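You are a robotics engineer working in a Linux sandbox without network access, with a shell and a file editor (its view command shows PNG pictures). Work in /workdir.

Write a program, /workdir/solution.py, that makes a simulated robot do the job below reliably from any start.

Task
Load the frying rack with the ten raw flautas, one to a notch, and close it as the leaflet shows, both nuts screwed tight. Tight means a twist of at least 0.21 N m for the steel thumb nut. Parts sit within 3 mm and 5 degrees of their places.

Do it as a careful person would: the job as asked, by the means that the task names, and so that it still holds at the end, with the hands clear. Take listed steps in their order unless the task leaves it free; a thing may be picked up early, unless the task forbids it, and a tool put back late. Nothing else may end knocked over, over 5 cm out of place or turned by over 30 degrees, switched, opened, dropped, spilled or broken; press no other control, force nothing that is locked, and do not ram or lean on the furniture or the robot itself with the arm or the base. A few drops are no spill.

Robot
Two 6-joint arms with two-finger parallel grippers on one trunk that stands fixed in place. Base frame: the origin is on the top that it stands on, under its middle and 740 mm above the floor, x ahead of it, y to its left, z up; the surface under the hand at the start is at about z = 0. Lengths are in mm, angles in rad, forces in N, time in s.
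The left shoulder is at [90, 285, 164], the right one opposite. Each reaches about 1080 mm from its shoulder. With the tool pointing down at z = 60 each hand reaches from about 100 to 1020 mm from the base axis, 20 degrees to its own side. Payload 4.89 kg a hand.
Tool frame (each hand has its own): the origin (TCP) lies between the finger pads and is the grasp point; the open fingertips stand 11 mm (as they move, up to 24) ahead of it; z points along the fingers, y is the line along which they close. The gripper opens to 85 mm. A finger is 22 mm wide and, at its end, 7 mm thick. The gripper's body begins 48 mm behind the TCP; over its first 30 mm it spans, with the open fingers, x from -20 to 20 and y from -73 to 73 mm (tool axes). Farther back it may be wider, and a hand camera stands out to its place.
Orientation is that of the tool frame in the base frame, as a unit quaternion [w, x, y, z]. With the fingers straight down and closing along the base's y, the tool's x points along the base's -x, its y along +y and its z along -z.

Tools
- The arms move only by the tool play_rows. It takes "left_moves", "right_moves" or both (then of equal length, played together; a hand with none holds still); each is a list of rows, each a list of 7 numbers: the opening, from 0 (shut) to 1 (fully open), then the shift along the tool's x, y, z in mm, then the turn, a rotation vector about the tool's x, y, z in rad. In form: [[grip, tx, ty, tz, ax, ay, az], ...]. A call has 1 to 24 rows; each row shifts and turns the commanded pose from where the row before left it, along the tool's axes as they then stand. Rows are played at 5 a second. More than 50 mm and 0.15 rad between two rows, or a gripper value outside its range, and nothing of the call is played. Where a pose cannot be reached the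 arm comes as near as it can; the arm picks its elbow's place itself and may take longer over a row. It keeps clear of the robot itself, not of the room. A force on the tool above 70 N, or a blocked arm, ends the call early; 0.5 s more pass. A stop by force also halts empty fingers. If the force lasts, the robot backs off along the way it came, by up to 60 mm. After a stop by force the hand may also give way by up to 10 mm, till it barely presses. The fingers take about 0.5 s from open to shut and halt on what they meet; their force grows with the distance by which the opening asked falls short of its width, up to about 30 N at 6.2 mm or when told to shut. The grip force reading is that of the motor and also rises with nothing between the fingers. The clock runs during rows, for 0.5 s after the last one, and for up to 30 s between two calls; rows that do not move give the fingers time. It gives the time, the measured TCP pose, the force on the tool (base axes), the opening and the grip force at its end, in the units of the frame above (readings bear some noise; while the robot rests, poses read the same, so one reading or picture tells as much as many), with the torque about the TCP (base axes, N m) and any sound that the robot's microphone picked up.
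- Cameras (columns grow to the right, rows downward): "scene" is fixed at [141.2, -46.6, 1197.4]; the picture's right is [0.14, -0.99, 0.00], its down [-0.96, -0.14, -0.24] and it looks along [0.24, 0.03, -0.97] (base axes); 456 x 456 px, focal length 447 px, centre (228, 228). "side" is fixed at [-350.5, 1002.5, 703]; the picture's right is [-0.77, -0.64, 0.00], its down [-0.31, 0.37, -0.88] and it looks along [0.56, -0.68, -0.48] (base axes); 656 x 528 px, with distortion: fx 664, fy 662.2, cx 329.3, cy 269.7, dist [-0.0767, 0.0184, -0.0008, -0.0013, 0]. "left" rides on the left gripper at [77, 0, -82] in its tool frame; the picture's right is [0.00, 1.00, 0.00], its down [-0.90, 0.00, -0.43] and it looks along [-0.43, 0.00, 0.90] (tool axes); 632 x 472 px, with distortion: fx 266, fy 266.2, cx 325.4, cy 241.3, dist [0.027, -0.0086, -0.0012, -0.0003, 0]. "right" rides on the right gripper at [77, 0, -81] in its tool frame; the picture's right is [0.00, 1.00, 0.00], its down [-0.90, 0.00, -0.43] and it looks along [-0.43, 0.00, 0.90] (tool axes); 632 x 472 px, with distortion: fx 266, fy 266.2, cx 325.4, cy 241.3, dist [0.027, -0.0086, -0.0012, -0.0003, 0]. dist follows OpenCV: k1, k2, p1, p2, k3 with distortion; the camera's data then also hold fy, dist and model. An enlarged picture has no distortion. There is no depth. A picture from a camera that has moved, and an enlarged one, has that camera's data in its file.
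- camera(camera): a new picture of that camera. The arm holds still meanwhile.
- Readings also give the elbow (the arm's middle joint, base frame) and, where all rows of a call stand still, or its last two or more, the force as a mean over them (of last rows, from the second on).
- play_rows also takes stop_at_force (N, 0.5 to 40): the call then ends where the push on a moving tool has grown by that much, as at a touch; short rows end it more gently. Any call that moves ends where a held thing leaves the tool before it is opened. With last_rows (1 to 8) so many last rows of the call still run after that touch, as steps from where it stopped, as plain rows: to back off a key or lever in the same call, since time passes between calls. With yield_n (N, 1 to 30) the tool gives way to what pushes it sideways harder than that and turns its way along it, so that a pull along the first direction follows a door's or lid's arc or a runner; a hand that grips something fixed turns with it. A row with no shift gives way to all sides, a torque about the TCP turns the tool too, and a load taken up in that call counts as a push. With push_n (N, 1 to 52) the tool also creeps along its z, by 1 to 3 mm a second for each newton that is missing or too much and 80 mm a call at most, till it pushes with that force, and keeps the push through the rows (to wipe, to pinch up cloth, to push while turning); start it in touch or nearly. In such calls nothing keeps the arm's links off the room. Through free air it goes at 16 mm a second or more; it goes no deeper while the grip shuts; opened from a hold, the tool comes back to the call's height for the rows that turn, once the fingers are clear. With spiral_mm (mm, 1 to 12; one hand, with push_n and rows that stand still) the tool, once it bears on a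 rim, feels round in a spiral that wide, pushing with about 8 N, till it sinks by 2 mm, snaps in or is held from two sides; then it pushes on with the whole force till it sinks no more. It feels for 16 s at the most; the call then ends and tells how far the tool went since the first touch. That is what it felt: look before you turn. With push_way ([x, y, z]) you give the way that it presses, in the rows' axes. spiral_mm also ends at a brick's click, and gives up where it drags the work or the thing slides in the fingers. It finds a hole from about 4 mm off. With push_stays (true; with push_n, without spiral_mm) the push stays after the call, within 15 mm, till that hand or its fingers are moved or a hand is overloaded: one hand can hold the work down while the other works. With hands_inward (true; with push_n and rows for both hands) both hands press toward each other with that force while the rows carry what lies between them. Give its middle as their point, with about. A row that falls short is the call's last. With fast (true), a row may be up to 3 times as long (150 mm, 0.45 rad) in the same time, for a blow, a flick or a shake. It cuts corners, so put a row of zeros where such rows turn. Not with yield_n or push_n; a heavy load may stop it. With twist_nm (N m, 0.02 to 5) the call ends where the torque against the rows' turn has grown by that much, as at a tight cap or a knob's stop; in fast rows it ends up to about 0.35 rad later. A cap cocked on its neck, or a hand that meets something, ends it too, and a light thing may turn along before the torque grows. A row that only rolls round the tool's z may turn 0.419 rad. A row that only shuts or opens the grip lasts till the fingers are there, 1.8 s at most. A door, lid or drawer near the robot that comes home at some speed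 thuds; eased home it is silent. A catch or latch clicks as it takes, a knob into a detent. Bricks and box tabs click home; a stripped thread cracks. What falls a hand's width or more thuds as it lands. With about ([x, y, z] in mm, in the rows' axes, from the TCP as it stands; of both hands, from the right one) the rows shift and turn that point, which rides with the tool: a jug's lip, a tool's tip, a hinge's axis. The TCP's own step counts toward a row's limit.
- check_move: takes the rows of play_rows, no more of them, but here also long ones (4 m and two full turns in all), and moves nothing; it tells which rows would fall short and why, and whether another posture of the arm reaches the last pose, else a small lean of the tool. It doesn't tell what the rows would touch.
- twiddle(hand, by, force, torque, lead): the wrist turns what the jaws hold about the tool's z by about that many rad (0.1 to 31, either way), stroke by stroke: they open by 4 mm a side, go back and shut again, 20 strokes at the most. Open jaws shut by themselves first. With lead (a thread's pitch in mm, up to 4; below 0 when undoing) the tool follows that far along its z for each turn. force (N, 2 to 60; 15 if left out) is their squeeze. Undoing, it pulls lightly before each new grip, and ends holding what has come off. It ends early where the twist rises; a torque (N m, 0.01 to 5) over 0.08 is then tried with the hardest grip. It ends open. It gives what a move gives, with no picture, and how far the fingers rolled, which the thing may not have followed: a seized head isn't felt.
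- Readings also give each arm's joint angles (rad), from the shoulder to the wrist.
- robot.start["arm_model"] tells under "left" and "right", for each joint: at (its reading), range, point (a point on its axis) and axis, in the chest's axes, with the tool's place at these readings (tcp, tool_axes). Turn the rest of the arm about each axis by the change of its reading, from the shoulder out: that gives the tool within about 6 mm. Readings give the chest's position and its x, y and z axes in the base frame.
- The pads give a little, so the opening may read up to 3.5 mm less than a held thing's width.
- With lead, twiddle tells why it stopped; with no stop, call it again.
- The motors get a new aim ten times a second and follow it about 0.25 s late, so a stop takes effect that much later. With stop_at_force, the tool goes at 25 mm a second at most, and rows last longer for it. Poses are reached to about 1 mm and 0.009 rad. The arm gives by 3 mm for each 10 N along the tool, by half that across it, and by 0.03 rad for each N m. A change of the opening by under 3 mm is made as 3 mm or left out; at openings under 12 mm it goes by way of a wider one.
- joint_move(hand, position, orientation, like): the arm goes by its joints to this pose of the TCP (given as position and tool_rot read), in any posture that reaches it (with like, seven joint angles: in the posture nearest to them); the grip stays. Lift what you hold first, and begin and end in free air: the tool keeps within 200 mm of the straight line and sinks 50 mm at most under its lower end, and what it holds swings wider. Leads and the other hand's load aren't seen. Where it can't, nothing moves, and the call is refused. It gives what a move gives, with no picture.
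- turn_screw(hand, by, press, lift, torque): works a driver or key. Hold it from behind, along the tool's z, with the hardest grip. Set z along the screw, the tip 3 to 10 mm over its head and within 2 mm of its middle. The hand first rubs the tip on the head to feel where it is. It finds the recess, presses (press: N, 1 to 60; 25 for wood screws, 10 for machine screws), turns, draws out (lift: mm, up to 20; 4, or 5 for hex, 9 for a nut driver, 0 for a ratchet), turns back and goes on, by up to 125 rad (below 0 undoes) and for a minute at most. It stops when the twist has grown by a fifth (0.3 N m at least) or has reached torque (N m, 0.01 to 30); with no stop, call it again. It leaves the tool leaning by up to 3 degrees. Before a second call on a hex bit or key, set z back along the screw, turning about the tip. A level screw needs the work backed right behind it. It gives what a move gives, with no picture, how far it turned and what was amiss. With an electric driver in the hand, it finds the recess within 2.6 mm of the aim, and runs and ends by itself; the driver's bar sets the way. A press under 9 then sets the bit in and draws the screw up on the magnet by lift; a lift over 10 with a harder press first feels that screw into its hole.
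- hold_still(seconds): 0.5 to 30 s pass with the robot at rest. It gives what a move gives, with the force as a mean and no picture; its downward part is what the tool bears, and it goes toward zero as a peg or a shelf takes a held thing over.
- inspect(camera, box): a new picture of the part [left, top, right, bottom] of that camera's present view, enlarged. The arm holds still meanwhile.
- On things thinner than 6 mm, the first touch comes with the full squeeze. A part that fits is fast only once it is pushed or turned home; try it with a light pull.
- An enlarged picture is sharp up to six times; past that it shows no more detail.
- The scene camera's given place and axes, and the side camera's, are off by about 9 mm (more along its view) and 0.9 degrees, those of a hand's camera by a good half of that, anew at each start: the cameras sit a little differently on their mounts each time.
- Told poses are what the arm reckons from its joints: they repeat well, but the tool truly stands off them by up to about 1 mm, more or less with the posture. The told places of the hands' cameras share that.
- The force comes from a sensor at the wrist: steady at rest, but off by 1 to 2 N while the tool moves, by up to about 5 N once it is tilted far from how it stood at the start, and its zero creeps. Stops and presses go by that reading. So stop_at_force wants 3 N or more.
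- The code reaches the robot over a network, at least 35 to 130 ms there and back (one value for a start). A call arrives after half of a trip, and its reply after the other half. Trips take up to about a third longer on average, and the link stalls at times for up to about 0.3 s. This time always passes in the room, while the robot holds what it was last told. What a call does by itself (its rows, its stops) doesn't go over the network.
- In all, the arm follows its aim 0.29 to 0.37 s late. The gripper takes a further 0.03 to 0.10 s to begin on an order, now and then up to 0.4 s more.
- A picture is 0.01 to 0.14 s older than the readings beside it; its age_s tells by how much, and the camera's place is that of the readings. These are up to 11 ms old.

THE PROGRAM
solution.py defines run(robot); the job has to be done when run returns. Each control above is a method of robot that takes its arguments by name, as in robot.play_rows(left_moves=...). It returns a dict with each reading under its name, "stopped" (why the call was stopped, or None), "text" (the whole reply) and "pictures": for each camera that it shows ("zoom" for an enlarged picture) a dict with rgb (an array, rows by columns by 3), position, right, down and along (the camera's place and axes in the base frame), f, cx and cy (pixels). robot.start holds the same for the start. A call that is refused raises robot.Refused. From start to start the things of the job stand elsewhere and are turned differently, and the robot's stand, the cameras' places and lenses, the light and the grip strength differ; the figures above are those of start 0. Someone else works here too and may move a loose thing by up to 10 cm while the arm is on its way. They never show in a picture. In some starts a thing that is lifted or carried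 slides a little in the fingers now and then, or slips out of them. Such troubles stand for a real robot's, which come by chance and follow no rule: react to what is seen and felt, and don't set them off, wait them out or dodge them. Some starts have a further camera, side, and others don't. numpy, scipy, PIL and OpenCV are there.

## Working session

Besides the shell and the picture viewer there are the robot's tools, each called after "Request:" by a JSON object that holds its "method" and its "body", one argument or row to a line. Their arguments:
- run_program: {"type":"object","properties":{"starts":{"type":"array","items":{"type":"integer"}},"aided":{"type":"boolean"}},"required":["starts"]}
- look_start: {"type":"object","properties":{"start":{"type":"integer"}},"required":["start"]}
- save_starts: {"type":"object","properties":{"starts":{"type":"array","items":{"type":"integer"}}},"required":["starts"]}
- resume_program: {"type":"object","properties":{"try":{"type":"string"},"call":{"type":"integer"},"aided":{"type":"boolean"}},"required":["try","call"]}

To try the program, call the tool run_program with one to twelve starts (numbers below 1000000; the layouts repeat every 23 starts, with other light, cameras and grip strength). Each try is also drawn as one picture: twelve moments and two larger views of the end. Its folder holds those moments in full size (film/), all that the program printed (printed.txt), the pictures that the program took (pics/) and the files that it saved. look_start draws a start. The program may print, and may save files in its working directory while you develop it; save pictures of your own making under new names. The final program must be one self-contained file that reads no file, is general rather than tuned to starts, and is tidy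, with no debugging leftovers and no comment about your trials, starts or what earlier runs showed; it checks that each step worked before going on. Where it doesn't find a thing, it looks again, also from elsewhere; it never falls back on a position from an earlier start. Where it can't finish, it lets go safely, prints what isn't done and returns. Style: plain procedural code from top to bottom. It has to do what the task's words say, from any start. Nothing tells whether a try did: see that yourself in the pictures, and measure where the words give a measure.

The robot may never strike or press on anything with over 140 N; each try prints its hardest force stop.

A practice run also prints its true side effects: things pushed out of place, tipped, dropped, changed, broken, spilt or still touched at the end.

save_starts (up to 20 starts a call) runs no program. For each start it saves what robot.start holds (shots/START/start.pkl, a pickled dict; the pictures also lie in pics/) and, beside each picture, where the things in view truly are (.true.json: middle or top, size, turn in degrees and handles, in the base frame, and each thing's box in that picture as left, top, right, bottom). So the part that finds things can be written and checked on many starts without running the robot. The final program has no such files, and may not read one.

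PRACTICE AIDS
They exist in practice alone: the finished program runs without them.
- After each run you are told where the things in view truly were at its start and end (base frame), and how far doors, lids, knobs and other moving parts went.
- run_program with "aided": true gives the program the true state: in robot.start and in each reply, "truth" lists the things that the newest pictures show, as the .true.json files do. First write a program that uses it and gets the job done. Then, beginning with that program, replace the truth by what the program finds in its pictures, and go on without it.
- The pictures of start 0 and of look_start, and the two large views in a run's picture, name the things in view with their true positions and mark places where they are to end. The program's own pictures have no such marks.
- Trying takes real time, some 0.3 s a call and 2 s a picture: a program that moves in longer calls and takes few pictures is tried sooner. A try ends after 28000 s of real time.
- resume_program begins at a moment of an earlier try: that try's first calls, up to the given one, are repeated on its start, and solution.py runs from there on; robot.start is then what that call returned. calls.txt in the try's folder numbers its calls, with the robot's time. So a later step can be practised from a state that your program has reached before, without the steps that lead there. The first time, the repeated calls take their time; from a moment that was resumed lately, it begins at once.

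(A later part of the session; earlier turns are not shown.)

```bash
cd /workdir && cat src/d_vision.py
```

```text
# ---------------------------------------------------------------- pictures
# A picture is a dict with rgb, the camera's frame, f, its centre, and the edges found in it.
BINS = 12


def camera_frame(T):
    return T @ CAMERA @ S["mount"][S["hand"]]


def shoot(points, margin):
    """An enlarged picture from the hand's camera that shows these points with a margin round them."""
    points = apply(inverse(camera_frame(tool())), np.reshape(points, (-1, 3)))
    lens, depth = S["lens"][S["hand"]], np.maximum(points[:, 2:], 40.0)
    low = ((points[:, :2] - margin) * lens["f"] / depth).min(0)
    high = ((points[:, :2] + margin) * lens["f"] / depth).max(0)
    size = np.array(lens["rgb"].shape[1::-1])
    half = size * np.clip(max((high - low) / size), 1 / 6, 1) / 2
    middle = np.clip((low + high) / 2 + [lens["cx"], lens["cy"]], half, size - half)
    corners = [int(round(v)) for v in (*middle - half, *middle + half)]
    zoom = call("inspect", camera=S["hand"], box=corners)["pictures"]["zoom"]
    axes = Rotation.from_matrix(np.column_stack([zoom["right"], zoom["down"], zoom["along"]]))
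    T = shift(*reading("position")) @ turn(*axes.as_rotvec()) @ turn(*-rotvec(CAMERA))
    hands = [dict(solid, frame=T @ solid["frame"], half=solid["half"] + 1) for solid in fingers(reading("width"))]
    return dict(rgb=zoom["rgb"], tool=T, frame=camera_frame(T), f=zoom["f"], hands=hands,
                centre=np.array([zoom["cx"], zoom["cy"]]) - 0.5)


def project(picture, points):
    p = apply(inverse(picture["frame"]), points)
    return picture["centre"] + picture["f"] * p[..., :2] / np.maximum(p[..., 2:], 1.0)


def on_level(picture, pixels, z):
    """Where the rays through pixels meet the level z."""
    eye = picture["frame"][:3, 3]
    rays = np.insert((pixels - picture["centre"]) / picture["f"], 2, 1.0, axis=-1) @ picture["frame"][:3, :3].T
    return eye + rays * (z - eye[2]) / np.minimum(rays[..., 2:], -1e-3)


def in_view(picture, pixels, border=3):
    return ((pixels > border) & (pixels < np.array(picture["rgb"].shape[1::-1]) - 1 - border)).all(-1)


def sample(image, pixels):
    pixels = np.float32(pixels).reshape(1, -1, 2)
    rows = [cv2.remap(image, pixels[:, i:i + 30000], None, cv2.INTER_LINEAR, borderMode=cv2.BORDER_REPLICATE)[0]
            for i in range(0, pixels.shape[1], 30000)]
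    return np.concatenate(rows)


def yellowness(rgb):
    return np.minimum(rgb[..., 0], rgb[..., 1]) - rgb[..., 2]


def find_edges(image, light, blur, contrast):
    """Points on the edges in an image, finer than a pixel, and the directions in which the edges run."""
    image, light = cv2.GaussianBlur(image, (0, 0), blur), cv2.GaussianBlur(light, (0, 0), 1.2 + blur)
    gx, gy = cv2.Sobel(image, -1, 1, 0) / 8, cv2.Sobel(image, -1, 0, 1) / 8
    xx, yy, xy = (gx * gx).mean(2), (gy * gy).mean(2), (gx * gy).mean(2)
    strength = np.sqrt((xx + yy + np.hypot(xx - yy, 2 * xy)) / 2)
    noise = np.percentile(strength[(light > 5) & (light < 245)], 35)
    v, u = np.nonzero(strength > np.maximum(2.3 * noise, contrast * light / 2.5 / np.hypot(blur, 1)))
    angle = np.arctan2(2 * xy[v, u], (xx - yy)[v, u]) / 2
    pixels, across = np.stack([u, v], 1), np.stack([np.cos(angle), np.sin(angle)], 1)
    before, here, after = sample(strength, pixels - across), strength[v, u], sample(strength, pixels + across)
    beside = np.minimum(*(sample(strength, pixels + side * 3.5 * blur * across) for side in (-1, 1)))
    peak = (here > before) & (here >= after) & (here - beside > 1.6 * noise) & (here > 1.6 * beside)
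    offset = (after - before)[peak] / (4 * here - 2 * before - 2 * after)[peak]
    return pixels[peak] + offset[:, None] * across[peak], across[peak] @ [[0, 1], [-1, 0]]


def bin_of(ways):
    return np.int32(np.round(np.arctan2(ways[..., 1], ways[..., 0]) / np.pi * BINS)) % BINS


def edge_gaps(pixels, ways, size):
    """For each direction an image of how far the nearest edge that runs that way is."""
    pixels = np.int32(np.round(pixels))
    inside = ((pixels >= 0) & (pixels < size)).all(1)
    (u, v), angle = pixels[inside].T, np.arctan2(ways[inside, 1], ways[inside, 0]) / np.pi * BINS
    blank = np.ones((BINS, size[1], size[0]), np.uint8)
    for near in (-0.6, 0, 0.6):
        blank[np.int32(np.round(angle + near)) % BINS, v, u] = 0
    return np.stack([np.minimum(cv2.distanceTransform(b, cv2.DIST_L2, 3), 999) for b in blank])


def keyed(pixels, ways):
    """Edge points with their directions as further coordinates, so that nearness takes both."""
    return np.column_stack([pixels, 3 * (ways[:, 0] ** 2 - ways[:, 1] ** 2), 6 * ways[:, 0] * ways[:, 1]])


def edges(picture, part):
    """The edges of a picture that suit a part; they are worked out once. Where the picture names known things, their
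    edges are left out."""
    name = "dough edges" if part["kind"] == "flauta" else "edges"
    if name not in picture:
        rgb, size = np.float32(picture["rgb"]), pixel_size(picture, place_of(part))
        light = rgb.mean(2)
        if name == "edges":
            pixels, ways = find_edges(rgb, light, 0.8, 0.04)
        else:
            pixels, ways = find_edges(np.dstack([yellowness(rgb), 0.35 * light]), light + 40, np.clip(1.1 / size, 1, 4), 0.07)
        for thing in picture.get("known", ()):
            known, runs = trace(picture, *outline(thing, picture["frame"][:3, 3], 1.5, solids_but(thing)))
            strange = cKDTree(keyed(size * known, runs)).query(keyed(size * pixels, ways))[0] > 1.8
            pixels, ways = pixels[strange], ways[strange]
        picture[name] = dict(pixels=pixels, ways=ways, tree=cKDTree(keyed(pixels, ways)),
                             gaps=edge_gaps(pixels, ways, picture["rgb"].shape[1::-1]))
    return picture[name]


def pixel_size(picture, point):
    return max(apply(inverse(picture["frame"]), point)[2], 40.0) / picture["f"]


def seen_outline(picture, part, others):
    """The part's outline, as far as it should show in a picture."""
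    step = STEP.get(part["kind"], 3.5)
    points, ways = outline(part, picture["frame"][:3, 3], step, list(others) + picture["hands"])
    shows = in_view(picture, project(picture, points))
    return points[shows], ways[shows]


def trace(picture, points, ways):
    pixels = project(picture, points)
    return pixels, unit(project(picture, points + 0.1 * ways) - pixels)


def match(picture, part, points, ways):
    """For points of an outline: the way across it in the picture, and how many pixels that way the nearest edge lies."""
    pixels, runs = trace(picture, points, ways)
    found, across = edges(picture, part), runs @ [[0, -1], [1, 0]]
    nearest = found["tree"].query(keyed(pixels, runs))[1]
    step = found["pixels"][nearest] - pixels
    miss = (step * across).sum(1)
    alike = abs((found["ways"][nearest] * runs).sum(1)) > 0.9
    return across, np.where(alike & (abs((step * runs).sum(1)) < 1.5 + abs(miss) / 2), miss, 999.0)


def leeway(picture, part):
    """How many pixels an edge may lie off the part's outline."""
    return max(0.8, part.get("play", ROUGHNESS.get(part["kind"], 0.25)) / pixel_size(picture, place_of(part)))


def likeness(picture, part, others=()):
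    """The share of the part's outline that a picture shows; edges of all directions have to show."""
    points, ways = seen_outline(picture, part, others)
    if len(points) < 12:
        return 0.0
    across, miss = match(picture, part, points, ways)
    shown = np.exp(-(miss / leeway(picture, part) / 1.7) ** 2)
    length = norm(project(picture, points + ways) - project(picture, points))
    angles = np.arange(8) * np.pi / 8
    weights = length * (np.stack([np.cos(angles), np.sin(angles)], 1) @ across.T) ** 6
    worst = min((weights @ shown + 0.5 * length.mean()) / (weights.sum(1) + length.mean()))
    score = np.sqrt(worst * (length @ shown) / length.sum())
    return float(score * coloured(picture, part, others) if part["kind"] in ("flauta", "tray") else score)


def coloured(picture, part, others):
    """The share of a flauta's back that has the colour of dough in a picture, or of the tray's top that is red."""
    eye = picture["frame"][:3, 3]
    if part["kind"] == "flauta":
        points = apply(part["frame"], [[x, 0, 0] for x in range(-60, 61, 4)])
        points = points + 12 * unit(eye - points)
    else:
        points = apply(part["frame"], [[x, y, 8] for x in range(-135, 136, 15) for y in range(-140, 141, 20)])
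    points = points[~hidden(points, eye, list(others) + picture["hands"], 0.5) & in_view(picture, project(picture, points))]
    if not len(points):
        return 0.0
    colours = sample(np.float32(picture["rgb"]), project(picture, points))
    red, green, _ = colours.T
    return np.mean((yellowness(colours) > 0.1 * red) & (red > 0.97 * green) if part["kind"] == "flauta" else red > 1.45 * green)


def nudged(frame, about, change):
    """A frame shifted and turned by six numbers along and round the axes of another."""
    return about @ shift(*change[:3]) @ turn(*change[3:]) @ inverse(about) @ frame


def slopes(picture, points, about, slack):
    """How far the points move in the picture for each of the six nudges, by its slack."""
    pixels = project(picture, points)
    return np.stack([project(picture, apply(nudged(np.eye(4), about, 0.01 * change), points)) - pixels
                     for change in np.diag(slack)], -1) * 100


def fit(part, pictures, slack, about=None, others=()):
    """Moves a part till its outline lies on the edges in the pictures. Slack is how far it may be off, along and
    round the axes of the frame about (the base's axes at the part if left out). Gives the part with its likeness."""
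    about = shift(*part["frame"][:3, 3]) if about is None else about
    slack, change, random = np.array(slack, float), np.zeros(6), np.random.default_rng(0)
    views = [(p, *seen_outline(p, part, others)) for p in pictures]
    views = [view for view in views if len(view[1]) >= 12]
    if not views:
        return dict(part, likeness=0.0)
    linear = []
    for picture, points, ways in views:
        some = random.permutation(len(points))[:250]
        pixels, runs = trace(picture, points[some], ways[some])
        linear.append((picture, pixels, bin_of(runs), slopes(picture, points[some], about, slack)))
    guesses = np.zeros((1, 6))
    for spread in (1.0, 0.45, 0.2, 0.09):
        guesses = np.repeat(guesses, 600 // len(guesses), 0)
        guesses[1:] += random.normal(0, spread, (len(guesses) - 1, 6)) * (slack > 0)
        worth = -0.004 * (guesses ** 2).sum(1)
        for picture, pixels, bins, slope in linear:
            gaps, size = edges(picture, part)["gaps"], np.array(picture["rgb"].shape[1::-1]) - 1
            u, v = np.int32(np.clip(pixels[:, :, None] + slope @ guesses.T + 0.5, 0, size[:, None])).transpose(1, 0, 2)
            width = max(leeway(picture, part), 0.25 * spread * np.sqrt((slope ** 2).sum((1, 2)).mean()))
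            worth += (1 / (1 + (gaps[bins[:, None], v, u] / width) ** 2)).mean(0) / len(linear)
        guesses = guesses[np.argsort(-worth)[:12]]
    change = guesses[0]
    for width in (3.0, 2.0, 1.5, 1.0, 1.0, 1.0, 1.0):
        moved = dict(part, frame=nudged(part["frame"], about, change * slack))
        normal, pull = np.eye(6), -change
        for picture, _, _ in views:
            points, ways = seen_outline(picture, moved, others)
            if len(points):
                across, miss = match(picture, part, points, ways)
                rows = np.einsum("ij,ijk->ik", across, slopes(picture, points, about, slack))
                allowed = leeway(picture, part)
                weight = np.exp(-(miss / allowed / width / 1.7) ** 2) / allowed ** 2 / 4
                normal, pull = normal + (rows.T * weight) @ rows, pull + (rows.T * weight) @ miss
        change = change + np.linalg.solve(normal, pull)
    part = dict(part, frame=nudged(part["frame"], about, change * slack))
    return dict(part, likeness=min(likeness(picture, part, others) for picture, _, _ in views))


def sweep(picture, guesses, reach, count):
    """Slides parts that all stand at one spot over the level, by up to reach. Gives the places that suit the picture
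    best, as parts with a rough likeness."""
    kind, middle = guesses[0]["kind"], guesses[0]["frame"][:3, 3]
    size = max(norm(s["frame"][:3, 3]) + norm(s["half"]) for s in SHAPES[kind])
    cell = 2.0 if size > 100 else 1.0
    n, pad, level = int(reach / cell), int((size + 30) / cell), middle[2] + LEVEL.get(kind, 0)
    corner = middle[:2] - (n + pad) * cell

    def flattened(pixels, runs):
        spots = on_level(picture, pixels, level)[:, :2]
        return (spots - corner) / cell, unit(on_level(picture, pixels + runs, level)[:, :2] - spots)

    found = edges(picture, guesses[0])
    gaps = edge_gaps(*flattened(found["pixels"], found["ways"]), (2 * (n + pad) + 1,) * 2)
    nearness = np.uint16(40 * np.exp(-(gaps / 1.8) ** 2))
    best, which = np.zeros((2 * n + 1,) * 2), np.zeros((2 * n + 1,) * 2, int)
    for k, guess in enumerate(guesses):
        cells, runs = flattened(*trace(picture, *outline(guess, picture["frame"][:3, 3], 2.5 * STEP.get(kind, 3.5))))
        total = np.zeros(best.shape, np.uint16)
        for (u, v), b in zip(np.clip(np.int32(np.round(cells)) - n, 0, 2 * pad), bin_of(runs)):
            total += nearness[b, v:v + 2 * n + 1, u:u + 2 * n + 1]
        share = total / (40 * len(cells))
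        which[share > best] = k
        best = np.maximum(best, share)
    v, u = np.nonzero(best == ndimage.maximum_filter(best, int(11 / cell)))
    return [dict(guesses[which[v[i], u[i]]], likeness=best[v[i], u[i]],
                 frame=shift((u[i] - n) * cell, (v[i] - n) * cell) @ guesses[which[v[i], u[i]]]["frame"])
            for i in np.argsort(-best[v, u])[:count]]


STEP = {"spacer": 1.5, "nut": 1.5, "flauta": 2.5}  # between the points of an outline
ROUGHNESS = {"flauta": 1.7, "nut": 0.3}  # how far true edges stray from the shape
LEVEL = {"base": 8, "tier": 8, "grid": 8, "handle": 5}  # the height of most edges in the part's frame
```

```bash
cd /workdir && cat src/e_find.py
```

```text
# ---------------------------------------------------------------- finding things
COUNT = {"base": 1, "tray": 1, "grid": 1, "tier": 1, "handle": 1, "spacer": 4, "nut": 2, "flauta": 10}
LEAST_LIKENESS = {"base": 0.5, "tray": 0.5, "grid": 0.55, "tier": 0.55, "handle": 0.5, "spacer": 0.6, "nut": 0.55,
                  "flauta": 0.58}
LEVELS = {"grid": (20, 0, 45), "tier": (20, 0, 45), "handle": (8, 0, 30), "spacer": (0, 55),
          "nut": (0, 70), "flauta": (8, 45)}  # on which parts are looked for; after the first, those of fallen ones
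SMALL, PLATES = ("spacer", "nut"), ("grid", "tier", "handle")
DRILL = [(340, 0, 0.25, 0), (270, 1.4, 0.25, 0.35), (330, 1.4, 0.55, -0.3), (270, 0, -0.1, 0), (330, -1.4, 0.55, 0.3),
         (270, -1.4, 0.1, -0.35), (260, 0, 0.5, 0), (300, 0.7, 0.3, 0), (300, -0.7, 0.3, 0)]


def parts_of(*kinds):
    return [part for part in S["parts"] if part["kind"] in kinds]


def loose(*kinds):
    return [part for part in parts_of(*kinds) if "seat" not in part and part is not S["held"]]


def missing(kind):
    return COUNT[kind] - len(parts_of(kind))


def forget(part):
    S["parts"] = [other for other in S["parts"] if other is not part]
    S["last seen"][part["kind"]] = place_of(part)[:2]


def move_rack(frame):
    S["rack"]["frame"] = flat(*frame[:3, 3], heading(frame))
    for part in S["parts"]:
        if "seat" in part:
            part["frame"] = S["rack"]["frame"] @ part["seat"]


def viewing(target, away, yaw, pitch, aside=0.0):
    """The tool frame at which the camera has a point so far away, above the fingers in its picture."""
    T = pointing([0, 0, 0], yaw, pitch)
    camera = camera_frame(T)
    return shift(*target - away * camera[:3, :3] @ unit(np.array([aside, -0.2, 1.0])) - camera[:3, 3]) @ T


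def go_if_clear(goal):
    if clearance(goal, S["opening"][S["hand"]], obstacles(), loaded=True) > 25 and reachable(goal):
        travel(goal)
        return True
    return False


def look_at(target, away, margin, twist=0.0):
    """A picture of a point, from above or as nearly so as the arm allows; None if it allows none."""
    if not S["held"] and target[1] * SIDE[S["hand"]] > 170:
        use("left" if target[1] > 0 else "right")
    outward = np.arctan2(*(target - shoulder())[1::-1])
    for yaw, pitch in itertools.product((0, 0.7, -0.7), (0.25, 0.45, 0.65, 0.05)):
        if go_if_clear(viewing(target, away, outward + twist + yaw, pitch + 0.3 * abs(twist))):
            return shoot(target, margin)
    return None


def look_for(kind, target, away, margin, twist):
    """A picture of a point in which a new part may be; small ones are easily mistaken for bits of the big ones."""
    picture = look_at(target, away, margin, twist)
    if picture and kind in SMALL:
        picture["known"] = [part for part in parts_of("base", "flauta", *PLATES)
                            if in_view(picture, project(picture, part_skin(part))).any()]
    return picture


def rests(kind):
    """The ways in which a part may rest on the level z = 0, as groups of frames."""
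    def turned(frame, n, span=np.pi):
        return [turn(z=angle) @ frame for angle in np.arange(n) * span / n]

    if kind == "spacer":
        return [[shift(z=15)], turned(shift(z=10.5) @ ALONG_X, 15)]
    if kind == "nut":
        return [[shift(z=14)], [shift(z=6) @ turn(x=np.pi)], turned(shift(z=13.5) @ ALONG_X, 24, 2 * np.pi),
                turned(shift(z=14.7) @ turn(y=1.035), 24, 2 * np.pi)]
    return [turned(shift(z=11.5), 60)] if kind == "flauta" else [turned(np.eye(4), 90)]


def fitted(part, pictures, slack, others):
    """A part fitted to pictures; one that may lie askew is free to tilt."""
    tilt = 0.03 * slack if part.get("askew") else 0.02 if part["kind"] == "flauta" else 0
    yaw = 0.1 if part["kind"] in SMALL else 0.05 if part["kind"] == "flauta" else 0.02
    return fit(part, pictures, [slack, slack, slack, tilt, tilt, yaw], others=others)


def refit(part, pictures, slack):
    """Corrects the place of a part by new pictures. Gives whether they show it."""
    found = fitted(part, pictures, slack, solids_but(part))
    if found["likeness"] < LEAST_LIKENESS[part["kind"]] - 0.08:
        return False
    part.update(found)
    return True


def propped(part, eye):
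    """The part slid along its line of sight to the lowest place where it shows and is clear of all known things;
    None if it is one of those."""
    kind, ray, solids = part["kind"], eye - place_of(part), solids_but()
    peers = solids_of(parts_of(*SMALL) if kind in SMALL else parts_of(kind))
    bottom, free = part_skin(part)[:, 2].min(), None
    for level in range(100, LEVELS[kind][0] - 1, -2):
        frame = shift(*ray * (level - bottom) / ray[2]) @ part["frame"]
        core = apply(frame, kind_skin(kind)[::4] / 2)
        if any(np.mean(distance(peer, core) < 0) > 0.5 for peer in peers):
            return None
        shows = not hidden(apply(frame, [[0, 0, 0]]) + 11 * unit(ray), eye, solids)[0]
        if shows and gap(apply(frame, kind_skin(kind)), solids, 0.0) > -1.9:
            free = dict(part, frame=frame, askew=level > LEVELS[kind][0] + 9)
    return free


def candidates(picture, kind, spot, level):
    """The parts of a kind that a picture seems to show on about a level."""
    reach, count, keep = (62, 2, 16) if kind in SMALL else (72, 10, 40) if kind == "flauta" else (200, 6, 6)
    tiles = [spot + [x, y, level] for x, y in itertools.product(2 * reach * np.arange(-2, 3), repeat=2)]
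    tiles = [tile for tile in tiles if in_view(picture, project(picture, tile), -40)] if reach < 100 else [tiles[12]]
    sought = dict(kind=kind, shape=rack_shape(False, True)) if kind == "base" else dict(kind=kind)
    rough = [part for tile in tiles for group in rests(kind)
             for part in sweep(picture, [dict(sought, frame=shift(*tile) @ T) for T in group], reach, count)]
    rough.sort(key=lambda part: -part["likeness"])
    if reach < 100:
        rough = filter(None, (propped(part, picture["frame"][:3, 3]) for part in rough))
    covers = ("base", "handle") if kind in PLATES else ("base",) + PLATES
    others = solids_of(part for part in S["parts"] if "seat" in part or part["kind"] in covers and part["kind"] != kind)
    found = [fitted(part, [picture], 1.5 if kind in SMALL else 4, [] if kind == "base" else others)
             for part in itertools.islice(rough, keep)]
    return [part for part in found if part["likeness"] > LEAST_LIKENESS[kind]
            and in_view(picture, project(picture, place_of(part)), 20)]


def has_room(part):
    """Whether no known part stands where this one would."""
    if part["kind"] in PLATES:
        return all(norm(place_of(part) - place_of(other)) > 40 for other in parts_of(*PLATES))
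    return gap(part_skin(part), solids_but()) > -3.5 and all(
        norm(place_of(part) - place_of(other)) > 12 for other in S["parts"])


def note(part, picture, doubtful):
    """Adds a part that a picture seems to show to the known ones. If in doubt, it is first seen from another side."""
    kind, pictures = part["kind"], [picture]
    if not missing(kind) or not has_room(part):
        return
    if doubtful or part.get("askew") or part["likeness"] < LEAST_LIKENESS[kind] + 0.15:
        size = norm(kind_skin(kind)).max()
        pictures.append(look_for(kind, place_of(part), 220 + size, 45 + size, -0.9))
        if pictures[-1] is None:
            return
        solids = solids_of(other for other in S["parts"] if "seat" in other or other is S["rack"])
        level, askew = (fitted(dict(part, askew=askew), pictures, 6, solids) for askew in (False, True))
        part = askew if askew["likeness"] > level["likeness"] + 0.08 else level
    if part["likeness"] > LEAST_LIKENESS[kind] - 0.05 and has_room(part):
        S["parts"].append(part)


def spots(hint, spacing):
    """Points all over the table, the nearest to a hint first."""
    grid = [hint + spacing * np.array([0.87 * i, j + i % 2 / 2]) for i in range(-4, 5) for j in range(-7, 8)]
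    grid = np.unique(np.clip([p for p in grid if 0 < p[0] < 600 and abs(p[1]) < 680], [90, -580], [480, 580]), axis=0)
    return [np.append(p, 0) for p in sorted(grid, key=lambda p: norm(p - hint))]


def search(kinds, wanted, fallen):
    """Looks over the table for parts of these kinds, first where they were last seen, till none of the wanted kinds
    is missing. With fallen, they may also lie on top of other things."""
    away, margin, spacing = (400, 150, 230) if kinds[0] in SMALL else (450, 230, 260)
    hint = S["last seen"][max(wanted, key=missing)]
    for twist, spot in itertools.product((0.0, 0.8), spots(hint, spacing)):
        picture = any(map(missing, wanted)) and look_for(kinds[0], spot, away, margin, twist)
        for part in loose(*kinds) if picture else ():
            shows = in_view(picture, project(picture, part_skin(part))).all()
            if shows and fitted(part, [picture], 3, solids_but(part))["likeness"] < 0.35:
                forget(part)
        for n in range(3 if fallen or twist else 1) if picture else ():
            found = [part for kind in kinds for level in LEVELS[kind][n:n + 1] if missing(kind)
                     for part in candidates(picture, kind, spot, level)]
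            for part in sorted(found, key=lambda part: -part["likeness"]):
                note(part, picture, fallen)


def find_tray():
    """Looks for the tray under the plates; the job can be done without it."""
    spot = np.mean([place_of(part) for part in loose(*PLATES)], 0) * [1, 1, 0]
    picture = look_at(spot, 450, 230)
    found = picture and candidates(picture, "tray", spot, 0)
    if found:
        S["parts"].append(max(found, key=lambda part: part["likeness"]))


def find_rack():
    """Looks for the rack, first where it was last seen."""
    known = S["rack"]["frame"]
    for twist in (0.0, 0.8):
        for spot in spots(known[:2, 3], 260)[:7]:
            picture = look_at(spot, 460, 245, twist)
            found = picture and candidates(picture, "base", spot, 0)
            if found:
                best = max(found, key=lambda part: part["likeness"])
                move_rack(flat(*place_of(best)[:2], 0, heading(known) + wrap(heading(best["frame"]) - heading(known), np.pi)))
                S["rack is"] = "just found"
                return
    raise GiveUp("the rack isn't to be found")


def rack_shape(dots, plates):
    """The rack with all that is in it. Its dots, which a load shades, and the plates' edges are looked for as told."""
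    load = [dict(solid, seen=solid["seen"] and plates and part["kind"] != "flauta") for part in S["parts"]
            if "seat" in part for solid in solids_of([dict(part, frame=part["seat"])])]
    return [solid if dots or not load else dict(solid, holes=[]) for solid in SHAPES["base"]] + load


def follow_rack(picture, slack, by_posts):
    """Corrects the place of the rack by a picture; by_posts leaves out the plates, which have play on them. A slack
    under 1 mm means that the rack was seen there a moment ago."""
    def fit_rack(rack, slack, plates):
        rack = dict(rack, shape=rack_shape(True, plates))
        return fit(rack, [picture], [slack, slack, 0.25, 0, 0, slack / 150], others=others)

    others = solids_of(part for part in S["parts"] if "seat" not in part and part is not S["rack"])
    known = flat(*place_of(S["rack"])[:2], S["floor"][S["hand"]], heading(S["rack"]["frame"]))
    found = fit_rack(dict(S["rack"], frame=known), slack, True)
    least = 0.35 if S["rack is"] == "just found" or slack < 1 else 0.5
    if likeness(picture, dict(found, shape=rack_shape(False, True), play=1.0), others) < least:
        S["rack is"] = "lost"
        raise Setback("the rack isn't where it was")
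    move_rack((fit_rack(found, 0.5, False) if by_posts else found)["frame"])


def calibrate():
    """Finds how the working hand's camera truly sits, from pictures of the rack from many sides."""
    anchors, sightings = DOTS[[0, 4, 40, 44, 80, 84]], []
    scale = np.array([8, 8, 8, 0.012, 0.012, 0.012])

    def misses(x):
        mount, points = shift(*x[:3]) @ turn(*x[3:6]), apply(flat(*x[6:]), anchors)
        return np.concatenate([0.3 * x[:6] / scale] + [
            (project(dict(picture, frame=picture["tool"] @ CAMERA @ mount), points) - pixels).ravel()
            * pixel_size(picture, points[0]) for picture, pixels in sightings])

    for away, yaw, pitch, aside in DRILL * 3:
        middle = place_of(S["rack"]) + [0, 0, 8]
        outward = np.arctan2(*(middle - shoulder())[1::-1])
        if not go_if_clear(viewing(middle, away, outward / 2 + yaw * SIDE[S["hand"]], pitch, aside * SIDE[S["hand"]])):
            continue
        picture = shoot(middle, 150)
        guesses = [dict(S["rack"], frame=S["rack"]["frame"] @ turn(z=angle)) for angle in (-0.025, 0, 0.025)]
        slack = [3, 3, 5, 0.015, 0.015, 0.02]
        found = max((fit(part, [picture], slack) for part in sweep(picture, guesses, 35, 6)), key=lambda part: part["likeness"])
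        found = fit(found, [picture], slack)
        if found["likeness"] < 0.6:
            find_rack()
            continue
        sightings.append((picture, project(picture, apply(found["frame"], anchors))))
        while True:
            best = least_squares(misses, [0] * 6 + [*place_of(found), heading(found["frame"])],
                                 x_scale=[*scale, 8, 8, 8, 0.012])
            if best.fun.std() < 0.45 or len(sightings) == 1:
                break
            sightings.pop(0)
        S["mount"][S["hand"]] = shift(*best.x[:3]) @ turn(*best.x[3:6])
        move_rack(flat(*best.x[6:]))
        S["floor"][S["hand"]] = best.x[8]
        if len(sightings) >= 6:
            return
    raise GiveUp("the %s camera couldn't be calibrated" % S["hand"])
```

```bash
cd /workdir && head -c 29000 src/f_job.py
```

```text
# ---------------------------------------------------------------- taking things
WIDTH = {"flauta": 23.2, "spacer": 22, "nut": 27, "tier": 14, "grid": 44.4, "handle": 18}  # between the pads
SPARE = {"flauta": 14, "spacer": 16, "nut": 15, "tier": 16, "grid": 10, "handle": 22}  # more opening to come near it
RELEASE = {"flauta": 5, "spacer": 8, "nut": 9, "tier": 10, "grid": 8, "handle": 16}  # more opening to let it go
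SOFT_GRIP = 21.7  # the opening that holds a flauta without denting it
PITCHES = (-0.73, 1.02)  # between which the hand keeps off the table


def holds(part):
    if part["kind"] == "flauta":
        return reading("grip_force") > 1.5 or reading("width") > 22.7
    return abs(reading("width") - part["width"]) < 4.5


def upright_pitch(axis):
    """The hand's pitch at which a spacer or nut stands upright, by its axis in the tool's frame."""
    return np.arctan2(axis[0], -axis[2])


def detour(kind, axis):
    """The cost of the leaning and the new grips that follow once a spacer or nut is held with this axis."""
    pitch = wrap(upright_pitch(axis), np.pi if kind == "spacer" else 2 * np.pi)
    if PITCHES[0] < pitch < PITCHES[1]:
        return 0 if abs(pitch) < 0.03 else 1 + abs(pitch) + (kind == "nut")
    return 5 if PITCHES[0] - np.pi / 2 < pitch < PITCHES[1] + np.pi / 2 else 12


def small_grips(part):
    """Ways to take a spacer or nut: from any side if it stands; if it lies, across its axis or else by its ends."""
    def fingertips(tip, yaw):
        return raised(pointing(tip, yaw, pitch), floor + 2.5 + 11 * abs(np.sin(pitch)))

    kind, middle, axis = part["kind"], place_of(part), part["frame"][:3, 2]
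    width, floor, stands = WIDTH[kind], part_skin(part)[:, 2].min(), abs(axis[2]) > 0.98
    yaws = np.arange(24) * np.pi / 12 if stands else np.arctan2(axis[1], axis[0]) + np.array([0, np.pi])
    for yaw, pitch in itertools.product(yaws, (0, 0.3, 0.5, 0.7, 0.9, 1, -0.3, -0.5, -0.66)):
        hand = pointing(middle, yaw, pitch)[:3, :3]
        cost = abs(pitch) + detour(kind, axis @ hand)
        if stands:
            yield cost, fingertips(middle + [0, 0, 3 if kind == "spacer" else -3], yaw), width
            continue
        yield cost, fingertips(middle + 5 * hand[:, 2], yaw), width
        for aside, roll in itertools.product((-11, 0, 11) if kind == "spacer" else (0,), (-0.45, 0, 0.45)):
            tips = fingertips(middle + aside * axis + 4 * hand[:, 2], yaw)
            yield abs(pitch) + abs(roll) + 9, nudged(tips, part["frame"], [0, 0, 0, 0, 0, roll]), width
        if abs(axis[2]) < 0.2:
            centre, length = (middle, 30) if kind == "spacer" else (middle - 4 * axis, 20)
            yield abs(pitch) + 8, fingertips(centre, yaw + np.pi / 2), length


def grips(part):
    """Ways to take a part: their cost, the tool frame as shifted to the fingertips, and the width between the pads."""
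    kind = part["kind"]
    if kind in SMALL:
        return list(small_grips(part))
    ways = {"flauta": [(0, 20, -4, 0.26), (1, 20, -3, 0.5), (2, 34, -4, 0.26), (4, 0, -5, 0), (4, -30, -5, 0),
                       (7, 0, -2.5, 0), (8, 30, -2.5, 0), (9, 55, -3, 0)],
            "tier": [(0, 0, -3, 0), (3, 0, 1.5, 0), (7, 30, 1.5, 0)], "handle": [(0, 0, 62, 0)],
            "grid": [(cost, x, z, 0) for cost, z in ((0, -3), (3, 1.2)) for x in (-22.5, 22.5)]}[kind]
    ends = [part["frame"] @ turn(z=angle + np.pi / 2 * (kind == "grid")) for angle in (0, np.pi)]
    return [(cost, end @ pointing([x, 0, z], 0, pitch), WIDTH[kind]) for cost, x, z, pitch in ways for end in ends]


def effort(T):
    """How awkward a tool frame is for the working arm."""
    arm = posture(T)
    return 99.0 if arm is None else 0.12 * arm[1] ** 2 + norm(T[:2, 3] - shoulder()[:2]) / 700


def best_first(options, room):
    """Goes through options that begin with their cost, the cheapest first. The function room gives an option's
    clearance; a small one adds to its cost, and none rules it out."""
    waiting, options = [], sorted((option for option in options if option[0] < 50), key=lambda option: option[0])
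    for option in options + [(np.inf,)]:
        waiting.sort(key=lambda entry: entry[0])
        while waiting and waiting[0][0] <= option[0]:
            yield waiting.pop(0)[1]
        free = room(option) if option[0] < np.inf else 0
        if free > 1:
            waiting.append((option[0] + 4 / min(free, 10) - 0.4, option))


def hands_for(parts):
    """Puts the hands to work in turn, first the one that suits these parts."""
    sides = np.array([place_of(part)[1] for part in parts])
    left_first = sides.max() > -100 if parts[0]["kind"] == "flauta" else sides.mean() > 150
    for hand in ("left", "right") if left_first else ("right", "left"):
        use(hand, wide=max(sides * SIDE[hand]) > 200)
        yield hand


def way_in(frames, opening, solids):
    """The least clearance of the empty hand at these tool frames and on its way to the first of them."""
    free = np.inf
    for T in frames + [frames[0] @ shift(z=-back) for back in (25, 60, 130)]:
        free = min(free, clearance(T, opening, solids)) if free > 1 else free
    return free


def choose_grip(parts):
    """The part to take, the tool frame to take it with and its width there, with a hand opened for it; or None."""
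    for hand in hands_for(parts):
        options = []
        for part in parts:
            for (cost, tips, width), tight in itertools.product(grips(part), (False, True)):
                grip = raised(tips, 2.2 + 11 * abs(tips[2, 0])) @ shift(z=-fingertip(width))
                cost += effort(grip) + 2 * part.get("failures", 0) + 5 * tight
                options.append((cost, part, grip, width, width + (5.5 if tight else SPARE[part["kind"]])))
        for _, part, grip, width, opening in itertools.islice(
                best_first(options, lambda option: way_in([option[2]], option[4], obstacles(option[1]))), 150):
            if abs(opening - S["opening"][hand]) > 0.1:
                set_opening(opening)
            if reachable(*(grip @ shift(z=z) for z in (-130, -60, 6))):
                return part, grip, width
    return None


def drag(part):
    """Draws a part out of a spot that is too tight for the fingers, with their shut tips pressed lightly on its top."""
    points = part_skin(part)
    top, things = np.append(place_of(part)[:2], points[:, 2].max()), obstacles(part)[1:]
    ways = [30 * np.array([np.cos(angle), np.sin(angle), 0]) for angle in np.arange(12) * np.pi / 6]
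    ways = [way for way in ways if min(gap(points + share * way + [0, 0, 3], things) for share in (0.3, 0.6, 1)) > -1]
    forget(part)
    for _ in hands_for([part]):
        options, solids = [], obstacles()
        for way, yaw, pitch in itertools.product(ways, np.arange(8) * np.pi / 4, (0, 0.4, 0.8)):
            T = pointing(top + [0, 0, 11 * np.sin(pitch)], yaw, pitch) @ shift(x=-11 * bool(pitch), z=-fingertip(0))
            room = gap((top + 2 * way)[None], things, 60)
            options.append((effort(T) + 2 * pitch - room / 8, T, way))
        set_opening(0)
        for _, T, way in itertools.islice(
                best_first(options, lambda option: way_in([option[1], shift(*option[2]) @ option[1]], 0, solids)), 60):
            if reachable(T @ shift(z=-130), T, shift(*way) @ T):
                travel(T @ shift(z=-60))
                if not feel(shift(z=5) @ T, 4) and feel(shift(z=-4) @ T, 3, step=0.6):
                    feel(shift(*way) @ aim(), 10, step=2.5)
                return


def take(parts):
    """Takes the handiest of these parts."""
    choice, kind = choose_grip(parts), parts[0]["kind"]
    if not choice or choice[0].get("failures", 0) > 2:
        drag(choice[0] if choice else parts[0])
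        raise Setback("the fingers had no room round a " + kind)
    part, grip, width = choice
    on_part, pictures = inverse(part["frame"]) @ grip, []
    part.update(failures=part.get("failures", 0) + 1, width=width, tries=0)
    part.pop("bound for", None)
    travel(grip @ shift(z=-130))
    for back, slack in ((130, 4.0), (45, 1.5)):
        if pictures and feel(grip @ shift(z=-back), 5):
            raise Setback("the hand met something above the " + kind)
        pictures.append(shoot(part_skin(part), 35 if kind in SMALL else 18))
        if not refit(part, pictures, slack):
            forget(part)
            raise Setback("the %s isn't where it was" % kind)
        grip = part["frame"] @ on_part
    move(grip @ shift(z=-40))
    if feel(grip, 4, step=3.5) and norm(tool()[:3, 3] - grip[:3, 3]) > 2.5:
        raise Setback("the fingers met something beside the " + kind)
    opening = S["opening"][S["hand"]]
    set_opening(SOFT_GRIP if kind == "flauta" else 0)
    if not holds(part):
        set_opening(opening)
        raise Setback("the fingers missed the " + kind)
    in_hand = inverse(on_part)
    in_hand[[0, 2], 3] = apply(inverse(tool()), place_of(part))[[0, 2]]
    if kind in SMALL and width == WIDTH[kind]:
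        axis = in_hand[:3, 2] * (-1 if kind == "spacer" and in_hand[2, 2] > 0 else 1)
        in_hand = shift(in_hand[0, 3], 0, in_hand[2, 3]) @ turn(y=np.arctan2(axis[0], axis[2]))
    part.setdefault("home", part["frame"])
    part["in hand"], S["held"] = in_hand, part
    move(shift(z=12) @ aim(), shift(z=12) @ aim() @ shift(z=-40))


def look_in_hand(picture):
    """Sees whether the held part has slid between the fingers, and where to."""
    part = S["held"]
    pads = tool() @ shift(z=fingertip(part["width"]) - 6)
    pads, roll = (pads @ shift(z=-8), 0.02) if part["kind"] == "handle" else (pads, 0.008 * (part["kind"] == "grid"))
    kept, slid = (fit(part, [picture], [slack, 0.15, slack, 0.002 + roll * slack, slack / 40, 0.002], about=pads)
                  for slack in (1.0 if part["kind"] == "flauta" else 0.4, 4.0))
    found = slid if slid["likeness"] > kept["likeness"] + 0.1 else kept
    if found["likeness"] > 0.25:
        part.update({"frame": found["frame"], "in hand": inverse(tool()) @ found["frame"]})
    return found["likeness"] > 0.25


def let_go():
    set_opening(S["held"]["width"] + RELEASE[S["held"]["kind"]])
    S["held"] = None


# ---------------------------------------------------------------- putting things down
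THREAD_START = 8.0  # how far above its seat a nut begins to bite
SEAM = 89.5  # the height on the posts at which the thread ends and parts may catch
PITCH_OF_THREAD, TWIST = 1.25, 0.32  # mm a turn, and N m: half as much again as counts as tight


def free_spots(part):
    """Tool frames, with their costs, that put the held spacer or nut on the table as nearly upright as can be."""
    in_hand, things = part["in hand"], obstacles()[1:]
    upright = upright_pitch(in_hand[:3, 2])
    pitch = next(p for p in upright + np.array([0, 1, -1, 2, -2]) * np.pi / 2 if PITCHES[0] < p < PITCHES[1])
    for x, y in itertools.product(range(140, 470, 25), range(-320, 100, 25)):
        spot = np.array([x, y, 10.0])
        free = gap(spot[None], things, 110)
        for yaw in np.arange(8) * np.pi / 4 if free > 30 else ():
            T = pointing([0, 0, 0], yaw, pitch)
            lowest = apply(T @ in_hand, kind_skin(part["kind"]))[:, 2].min()
            T = shift(*np.array([x, y, -lowest]) - apply(T, in_hand[:3, 3]) * [1, 1, 0]) @ T
            yield effort(T) + effort(pointing(spot, 0)) + norm(spot - place_of(part)) / 300 + 120 / free, T


def set_down():
    """Puts the held part down for a new grip: a small one on a free spot, any other where it came from."""
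    def room(option):
        width = part["width"] + RELEASE[kind]
        return min(5 * clearance(option[1], width, [TABLE]), clearance(option[1], width, obstacles()[1:], True) - 12)

    part = S["held"]
    kind = part["kind"]
    look_in_hand(shoot(part_skin(part), 35))
    goals = [part["home"] @ inverse(part["in hand"])]
    if kind in SMALL:
        goals = (T for _, T in itertools.islice(best_first(free_spots(part), room), 60))
    for goal in goals:
        if reachable(shift(z=60) @ goal, goal, goal @ shift(z=-60)):
            travel(shift(z=60) @ goal)
            if not feel(shift(z=6) @ goal, 4):
                feel(shift(z=-4) @ goal, 3, step=1.0)
            let_go()
            T = part["frame"]
            if kind in SMALL:
                axis = T[:3, 2] * ([0, 0, 1] if abs(T[2, 2]) > 0.7 else [1, 1, 0])
                T[:3, :3] = Rotation.align_vectors([axis], [T[:3, 2]])[0].as_matrix() @ T[:3, :3]
            part.update(failures=-2, askew=False)
            move(aim() @ shift(z=-60))
            return
    raise GiveUp("there is no free spot for the " + kind)


def choose_seat(seat):
    """The turn of the held part on its seat that suits the arm best, and how far above the seat it is let go."""
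    def room(option):
        width, strokes = WIDTH[kind] + RELEASE[kind], (0.8, -0.8) if kind == "nut" else ()
        free = clearance(option[1], width, solids) + (1 if kind == "flauta" else 0)
        way = [shift(z=z) @ option[1] for z in (15, 40, 80)] + [option[1] @ turn(z=angle) for angle in strokes]
        return min([free] + [clearance(T, width, solids) + 2 for T in way if free > 1])

    part = S["held"]
    kind, solids, options = part["kind"], obstacles(), []
    angles = np.arange(0, 6.28, np.pi / 12 if kind in SMALL else np.pi)
    for angle, drop in itertools.product(angles, range(0, 24, 2) if kind == "spacer" else [0]):
        goal = shift(z=drop) @ S["rack"]["frame"] @ seat @ turn(z=angle) @ inverse(part["in hand"])
        if norm(lean_and_yaw(goal)[0]) < (0.05 if kind == "nut" else 1.1):
            options.append((effort(goal) + drop / 10, goal, seat @ turn(z=angle), drop))
    for _, goal, turned, drop in itertools.islice(best_first(options, room), 30):
        if reachable(shift(z=120) @ goal, goal):
            return turned, drop
    return None


def over_seat(part, seat, rise, aside=(0.0, 0.0, 0.0)):
    """The tool frame that has the part so far above its seat, and aside along x and y and round z (mm at a post)."""
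    return shift(*aside[:2], rise) @ S["rack"]["frame"] @ seat @ turn(z=aside[2] / POST) @ inverse(part["in hand"])


def height_over(seat):
    return place_of(S["held"])[2] - apply(S["rack"]["frame"], seat[:3, 3])[2]


def slide_down(seat, rises, rest):
    """Lowers the held part along the posts, through these rises, till it bears at about the rise rest. Where it
    catches, it is lifted a little and eased away from what presses on it, or else tried further aside."""
    def load():
        return np.append(reading("force"), 1000 * reading("wrist_torque")[2] / POST)

    part, hanging, aside, tries = S["held"], load(), np.zeros(3), 0
    for rise in rises:
        while feel(over_seat(part, seat, rise, aside), 3, step=2.0) or (load() - hanging)[2] > 1.5:
            tries += 1
            if tries > 6 and height_over(seat) < rest + 6 or tries > 13 and height_over(seat) < rest + 12:
                return
            if tries > 13:
                raise Setback("the %s catches on a post" % part["kind"])
            lifted = max(height_over(seat), rise) + 2.5
            play([over_seat(part, seat, lifted, aside)])
            push = (load() - hanging)[[0, 1, 3]]
            if norm(push) > 1.2:
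                aside += (0.3 + 0.15 * norm(push)) * unit(push)
            else:
                aside += (0.7 + 0.15 * tries) * np.array([np.cos(2.4 * tries), np.sin(2.4 * tries), 0])
            play([over_seat(part, seat, lifted, aside)])
    if rises[-1] > rest:
        feel(over_seat(part, seat, rest - 3, aside), 3, step=1.0)


def put_in(seat, drop):
    """Lowers the held part onto its seat in the rack, or to drop above it, and lets it go."""
    part = S["held"]
    kind, underside = part["kind"], apply(seat, kind_skin(part["kind"]))[:, 2].min()
    high, low = POST_TOP + 40 - underside, 24 if kind == "flauta" else POST_TOP + 10 - underside
    part["tries"] += 1
    part["bound for"] = seat
    travel(over_seat(part, seat, high))
    for rise, slack, margin in ((high, 2.0, 90), (low, 0.8, 50)):
        if rise == low and feel(over_seat(part, seat, low), 4):
            raise Setback("the %s met something above the rack" % kind)
        picture = shoot(part_skin(part), margin)
        follow_rack(picture, slack, kind != "flauta")
        if not look_in_hand(picture) and rise == low:
            raise Setback("the %s doesn't show between the fingers" % kind)
    S["rack is"] = "known"
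    move(over_seat(part, seat, low - 3))
    if kind == "flauta":
        feel(over_seat(part, seat, 0), 3, step=2.0)
        if height_over(seat) > 9:
            raise Setback("the flauta didn't go into its notch")
    else:
        rest = THREAD_START if kind == "nut" else drop
        last = rest if drop > 3 else rest + 4
        stops = np.array([POST_TOP - 2, POST_TOP - 6, SEAM + 3, SEAM - 1.5, SEAM - 5]) - underside
        slide_down(seat, [*stops[stops > last + 1], last], rest)
    if kind != "nut":
        let_go()
    S["held"] = None
    count_as_seated(part)
    if kind != "nut":
        move(over_seat(part, seat, max(low + 25, 70)))


def count_as_seated(part):
    """Takes a part to be on the seat that it was bound for, till a look tells otherwise."""
    seat = part.pop("bound for")
    part.update(seat=seat, frame=S["rack"]["frame"] @ seat, placings=part.get("placings", 0) + 1, askew=False)
    if part["kind"] != "nut":
        S["to confirm"] = [other for other in parts_of(part["kind"]) if "seat" in other and (
            other is part or part["kind"] == "flauta" and abs(other["seat"][2, 3] - seat[2, 3]) < 1)]


def confirm():
    """Sees that the parts just placed sit on their seats, from up to three sides; one that doesn't is loose again."""
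    kind = S["to confirm"][0]["kind"]
    points = np.concatenate([part_skin(part) for part in S["to confirm"]])
    for twist in (None, 0.0, 0.9):
        picture = shoot(points, 50) if twist is None else look_at(points.mean(0), 280, 130, twist)
        if picture:
            follow_rack(picture, 1.5, False)
            found = [fitted(part, [picture], 1.5 if twist is None else 3.5, solids_but(part)) for part in S["to confirm"]]
            astray = [(part, seen) for part, seen in zip(S["to confirm"], found) if not sits(part, seen)]
            S["to confirm"] = [part for part, _ in astray]
        if not S["to confirm"]:
            return
    S["to confirm"] = []
    for part, seen in astray:
        del part["seat"]
        part.update(frame=seen["frame"], askew=True)
        if seen["likeness"] < LEAST_LIKENESS[kind] - 0.1:
            forget(part)
    raise Setback("a %s isn't on its seat" % kind)


def sits(part, seen):
    """Whether a part is seen where it counts as seated. Notches and posts leave it play in one direction at most."""
    along, across, up = abs((inverse(part["frame"]) @ seen["frame"])[:3, 3])
    return (seen["likeness"] > LEAST_LIKENESS[part["kind"]] - 0.2 and along < 1.8 + 0.6 * part["placings"]
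            and across < 5 and up < 3.5)


def twiddle(by):
    """Turns the nut between the fingers by so many rad, or till it is tight. Gives whether the twist got there."""
    reply = call("twiddle", hand=S["hand"], by=by, force=15, torque=TWIST, lead=np.copysign(PITCH_OF_THREAD, by))
    S["opening"][S["hand"]], S["aim"][S["hand"]] = float(reading("width")), tool()
    return "torque" in (reply["stopped"] or "")


def screw_on(nut):
    """Gives the nut that was last put on a post some turns. It is tight once the twist is reached on its seat."""
    if "rise" in nut:
        over = over_seat(nut, nut["seat"], 70)
        if norm(tool()[:3, 3] - over[:3, 3]) > 15:
            travel(over)
        set_opening(WIDTH["nut"] + SPARE["nut"])
        picture = shoot(part_skin(nut), 60)
        follow_rack(picture, 1.0, True)
        lifted = dict(nut, frame=shift(z=nut["rise"]) @ nut["frame"])
        seen = fit(lifted, [picture], [0.7, 0.7, 2.5, 0, 0, 0], others=solids_but(nut))
        if seen["likeness"] < 0.35:
            forget(nut)
            raise Setback("the nut isn't on its post")
        nut["rise"] = place_of(seen)[2] - place_of(nut)[2]
        if nut["stopped"] and nut["rise"] < 2.5:
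            nut["tight"] = True
            return
        grip = seen["frame"] @ inverse(nut["in hand"])
        move(shift(z=25) @ grip)
        if feel(grip, 4, step=3.5):
            raise Setback("the fingers met something beside the nut")
        if nut["stopped"]:
            twiddle(-6)
    nut.update(rise=nut.get("rise", THREAD_START), stopped=False)
    before = tool()[2, 3]
    nut["stopped"] = twiddle(25)
    nut["rise"] = max(nut["rise"] + tool()[2, 3] - before, 0)
    move(over_seat(nut, nut["seat"], 70))


# ---------------------------------------------------------------- the job

def leaflet():
    """What goes into the rack, in its order: the kind of each part and its seat in the rack's frame."""
    def flautas(z):
        return [("flauta", flat(x, 0, z, np.pi / 2)) for x in NOTCHES]

    def pair(kind, z):
        return [(kind, shift(x, 0, z)) for x in (-POST, POST)]

    return (flautas(25.5) + pair("spacer", 28.5) + [("tier", shift(z=43.5))] + flautas(63.5) + pair("spacer", 66.5)
            + [("grid", shift(z=81.5)), ("handle", shift(z=89.5))] + pair("nut", 108.5))


def steps_left():
    done = [part["seat"][:3, 3] for part in S["parts"] if "seat" in part and part.get("tight", part["kind"] != "nut")]
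    return [(kind, seat) for kind, seat in leaflet() if not any(norm(seat[:3, 3] - place) < 1 for place in done)]


def work_on(kind, seat):
    """Does what comes next on the way to getting a part of this kind onto its seat."""
    if S["rack is"] == "lost":
        if S["held"] and kind in PLATES:
            set_down()
        find_rack()
    if S["to confirm"]:
        return confirm()
    for nut in parts_of("nut"):
        if "seat" in nut and not nut.get("tight"):
            return screw_on(nut)
    if not S["held"]:
        search(SMALL if kind in SMALL else PLATES if kind in PLATES else [kind], [kind], True)
        if not loose(kind):
            raise GiveUp("no %s is to be found" % kind)
        in_the_way = [part for part in loose(kind) if distance(SHAPES["base"][0], apply(
            inverse(S["rack"]["frame"]), part_skin(part) * [1, 1, 0])).min() < 8]
        take(in_the_way or loose(kind))
    choice = S["held"]["tries"] < 3 and choose_seat(seat)
    if choice:
        put_in(*choice)
    else:
        set_down()


def back_off():
    """Takes the hand out of whatever it was doing. A part that was lost right over its seat may well be on it."""
    part = S["held"]
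    over_it = part and "bound for" in part and norm((S["rack"]["frame"] @ part["bound for"] - part["frame"])[:2, 3]) < 6
    if part and not holds(part):
        S["held"] = None
        if over_it:
            part.update(rise=THREAD_START, stopped=False)
            count_as_seated(part)
        else:
            forget(part)
    elif part and part["tries"] == 2:
        S["rack is"] = "lost"
    if aim()[2, 3] < 190:
        play(route([raised(aim(), 190) if over_it else aim() @ shift(z=-70)], 15.0))


def set_up(robot):
    start = robot.start
    rack = dict(kind="base", frame=shift(340, 20))
    S.update(robot=robot, reading=start, hand="right", held=None, parts=[], rack=rack, aim={}, floor={},
             opening={hand: FULL_OPENING for hand in SIDE}, mount={hand: np.eye(4) for hand in SIDE},
             shoulders={hand: np.add(start["arm_model"][hand]["point"][0], start["chest position"]) for hand in SIDE})
    S["to confirm"], S["rack is"] = [], "lost"
    S["lens"] = {hand: start["pictures"][hand] for hand in SIDE}
    S["last seen"] = {kind: np.array([380.0, -330] if kind not in SMALL else [190.0, -330]) for kind in COUNT}
    S["last seen"]["flauta"] = np.array([360.0, 290])


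def survey():
    """Calibrates both cameras and finds all parts."""
    use("right")
    find_rack()
    if missing("base"):
        S["parts"].append(S["rack"])
    calibrate()
    search(PLATES, PLATES, False)
    if loose(*PLATES) and missing("tray"):
        find_tray()
    search(SMALL, SMALL, False)
    use("left")
    calibrate()
    search(["flauta"], ["flauta"], False)
    S["rack is"] = "known"


def load_and_close():
    attempts, troubled, surveyed = [], False, False
    while steps_left():
        attempts.append(len(steps_left()))
        if attempts.count(attempts[-1]) > 20:
            raise GiveUp("a %s wouldn't go into its place" % steps_left()[0][0])
        try:
            if troubled:
                back_off()
            if not surveyed:
                survey()
            surveyed, troubled = True, False
            work_on(*steps_left()[0])
        except Setback as setback:
            print("Trying again:", setback)
            troubled = True


def stand_clear():
    """Puts down what is still held and takes both hands aside."""
    try:
        back_off()
        if S["held"]:
            set_down()
        use("left")
        use("right")
    except (GiveUp, Setback) as why:
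        print("The hands aren't clear:", why)


def run(robot):
    set_up(robot)
    try:
        load_and_close()
        print("The rack is loaded and closed, and both nuts are tight.")
    except GiveUp as why:
        print("Stopped, as %s. Not yet in place: %s." % (why, ", ".join(kind for kind, _ in steps_left())))
    stand_clear()
```

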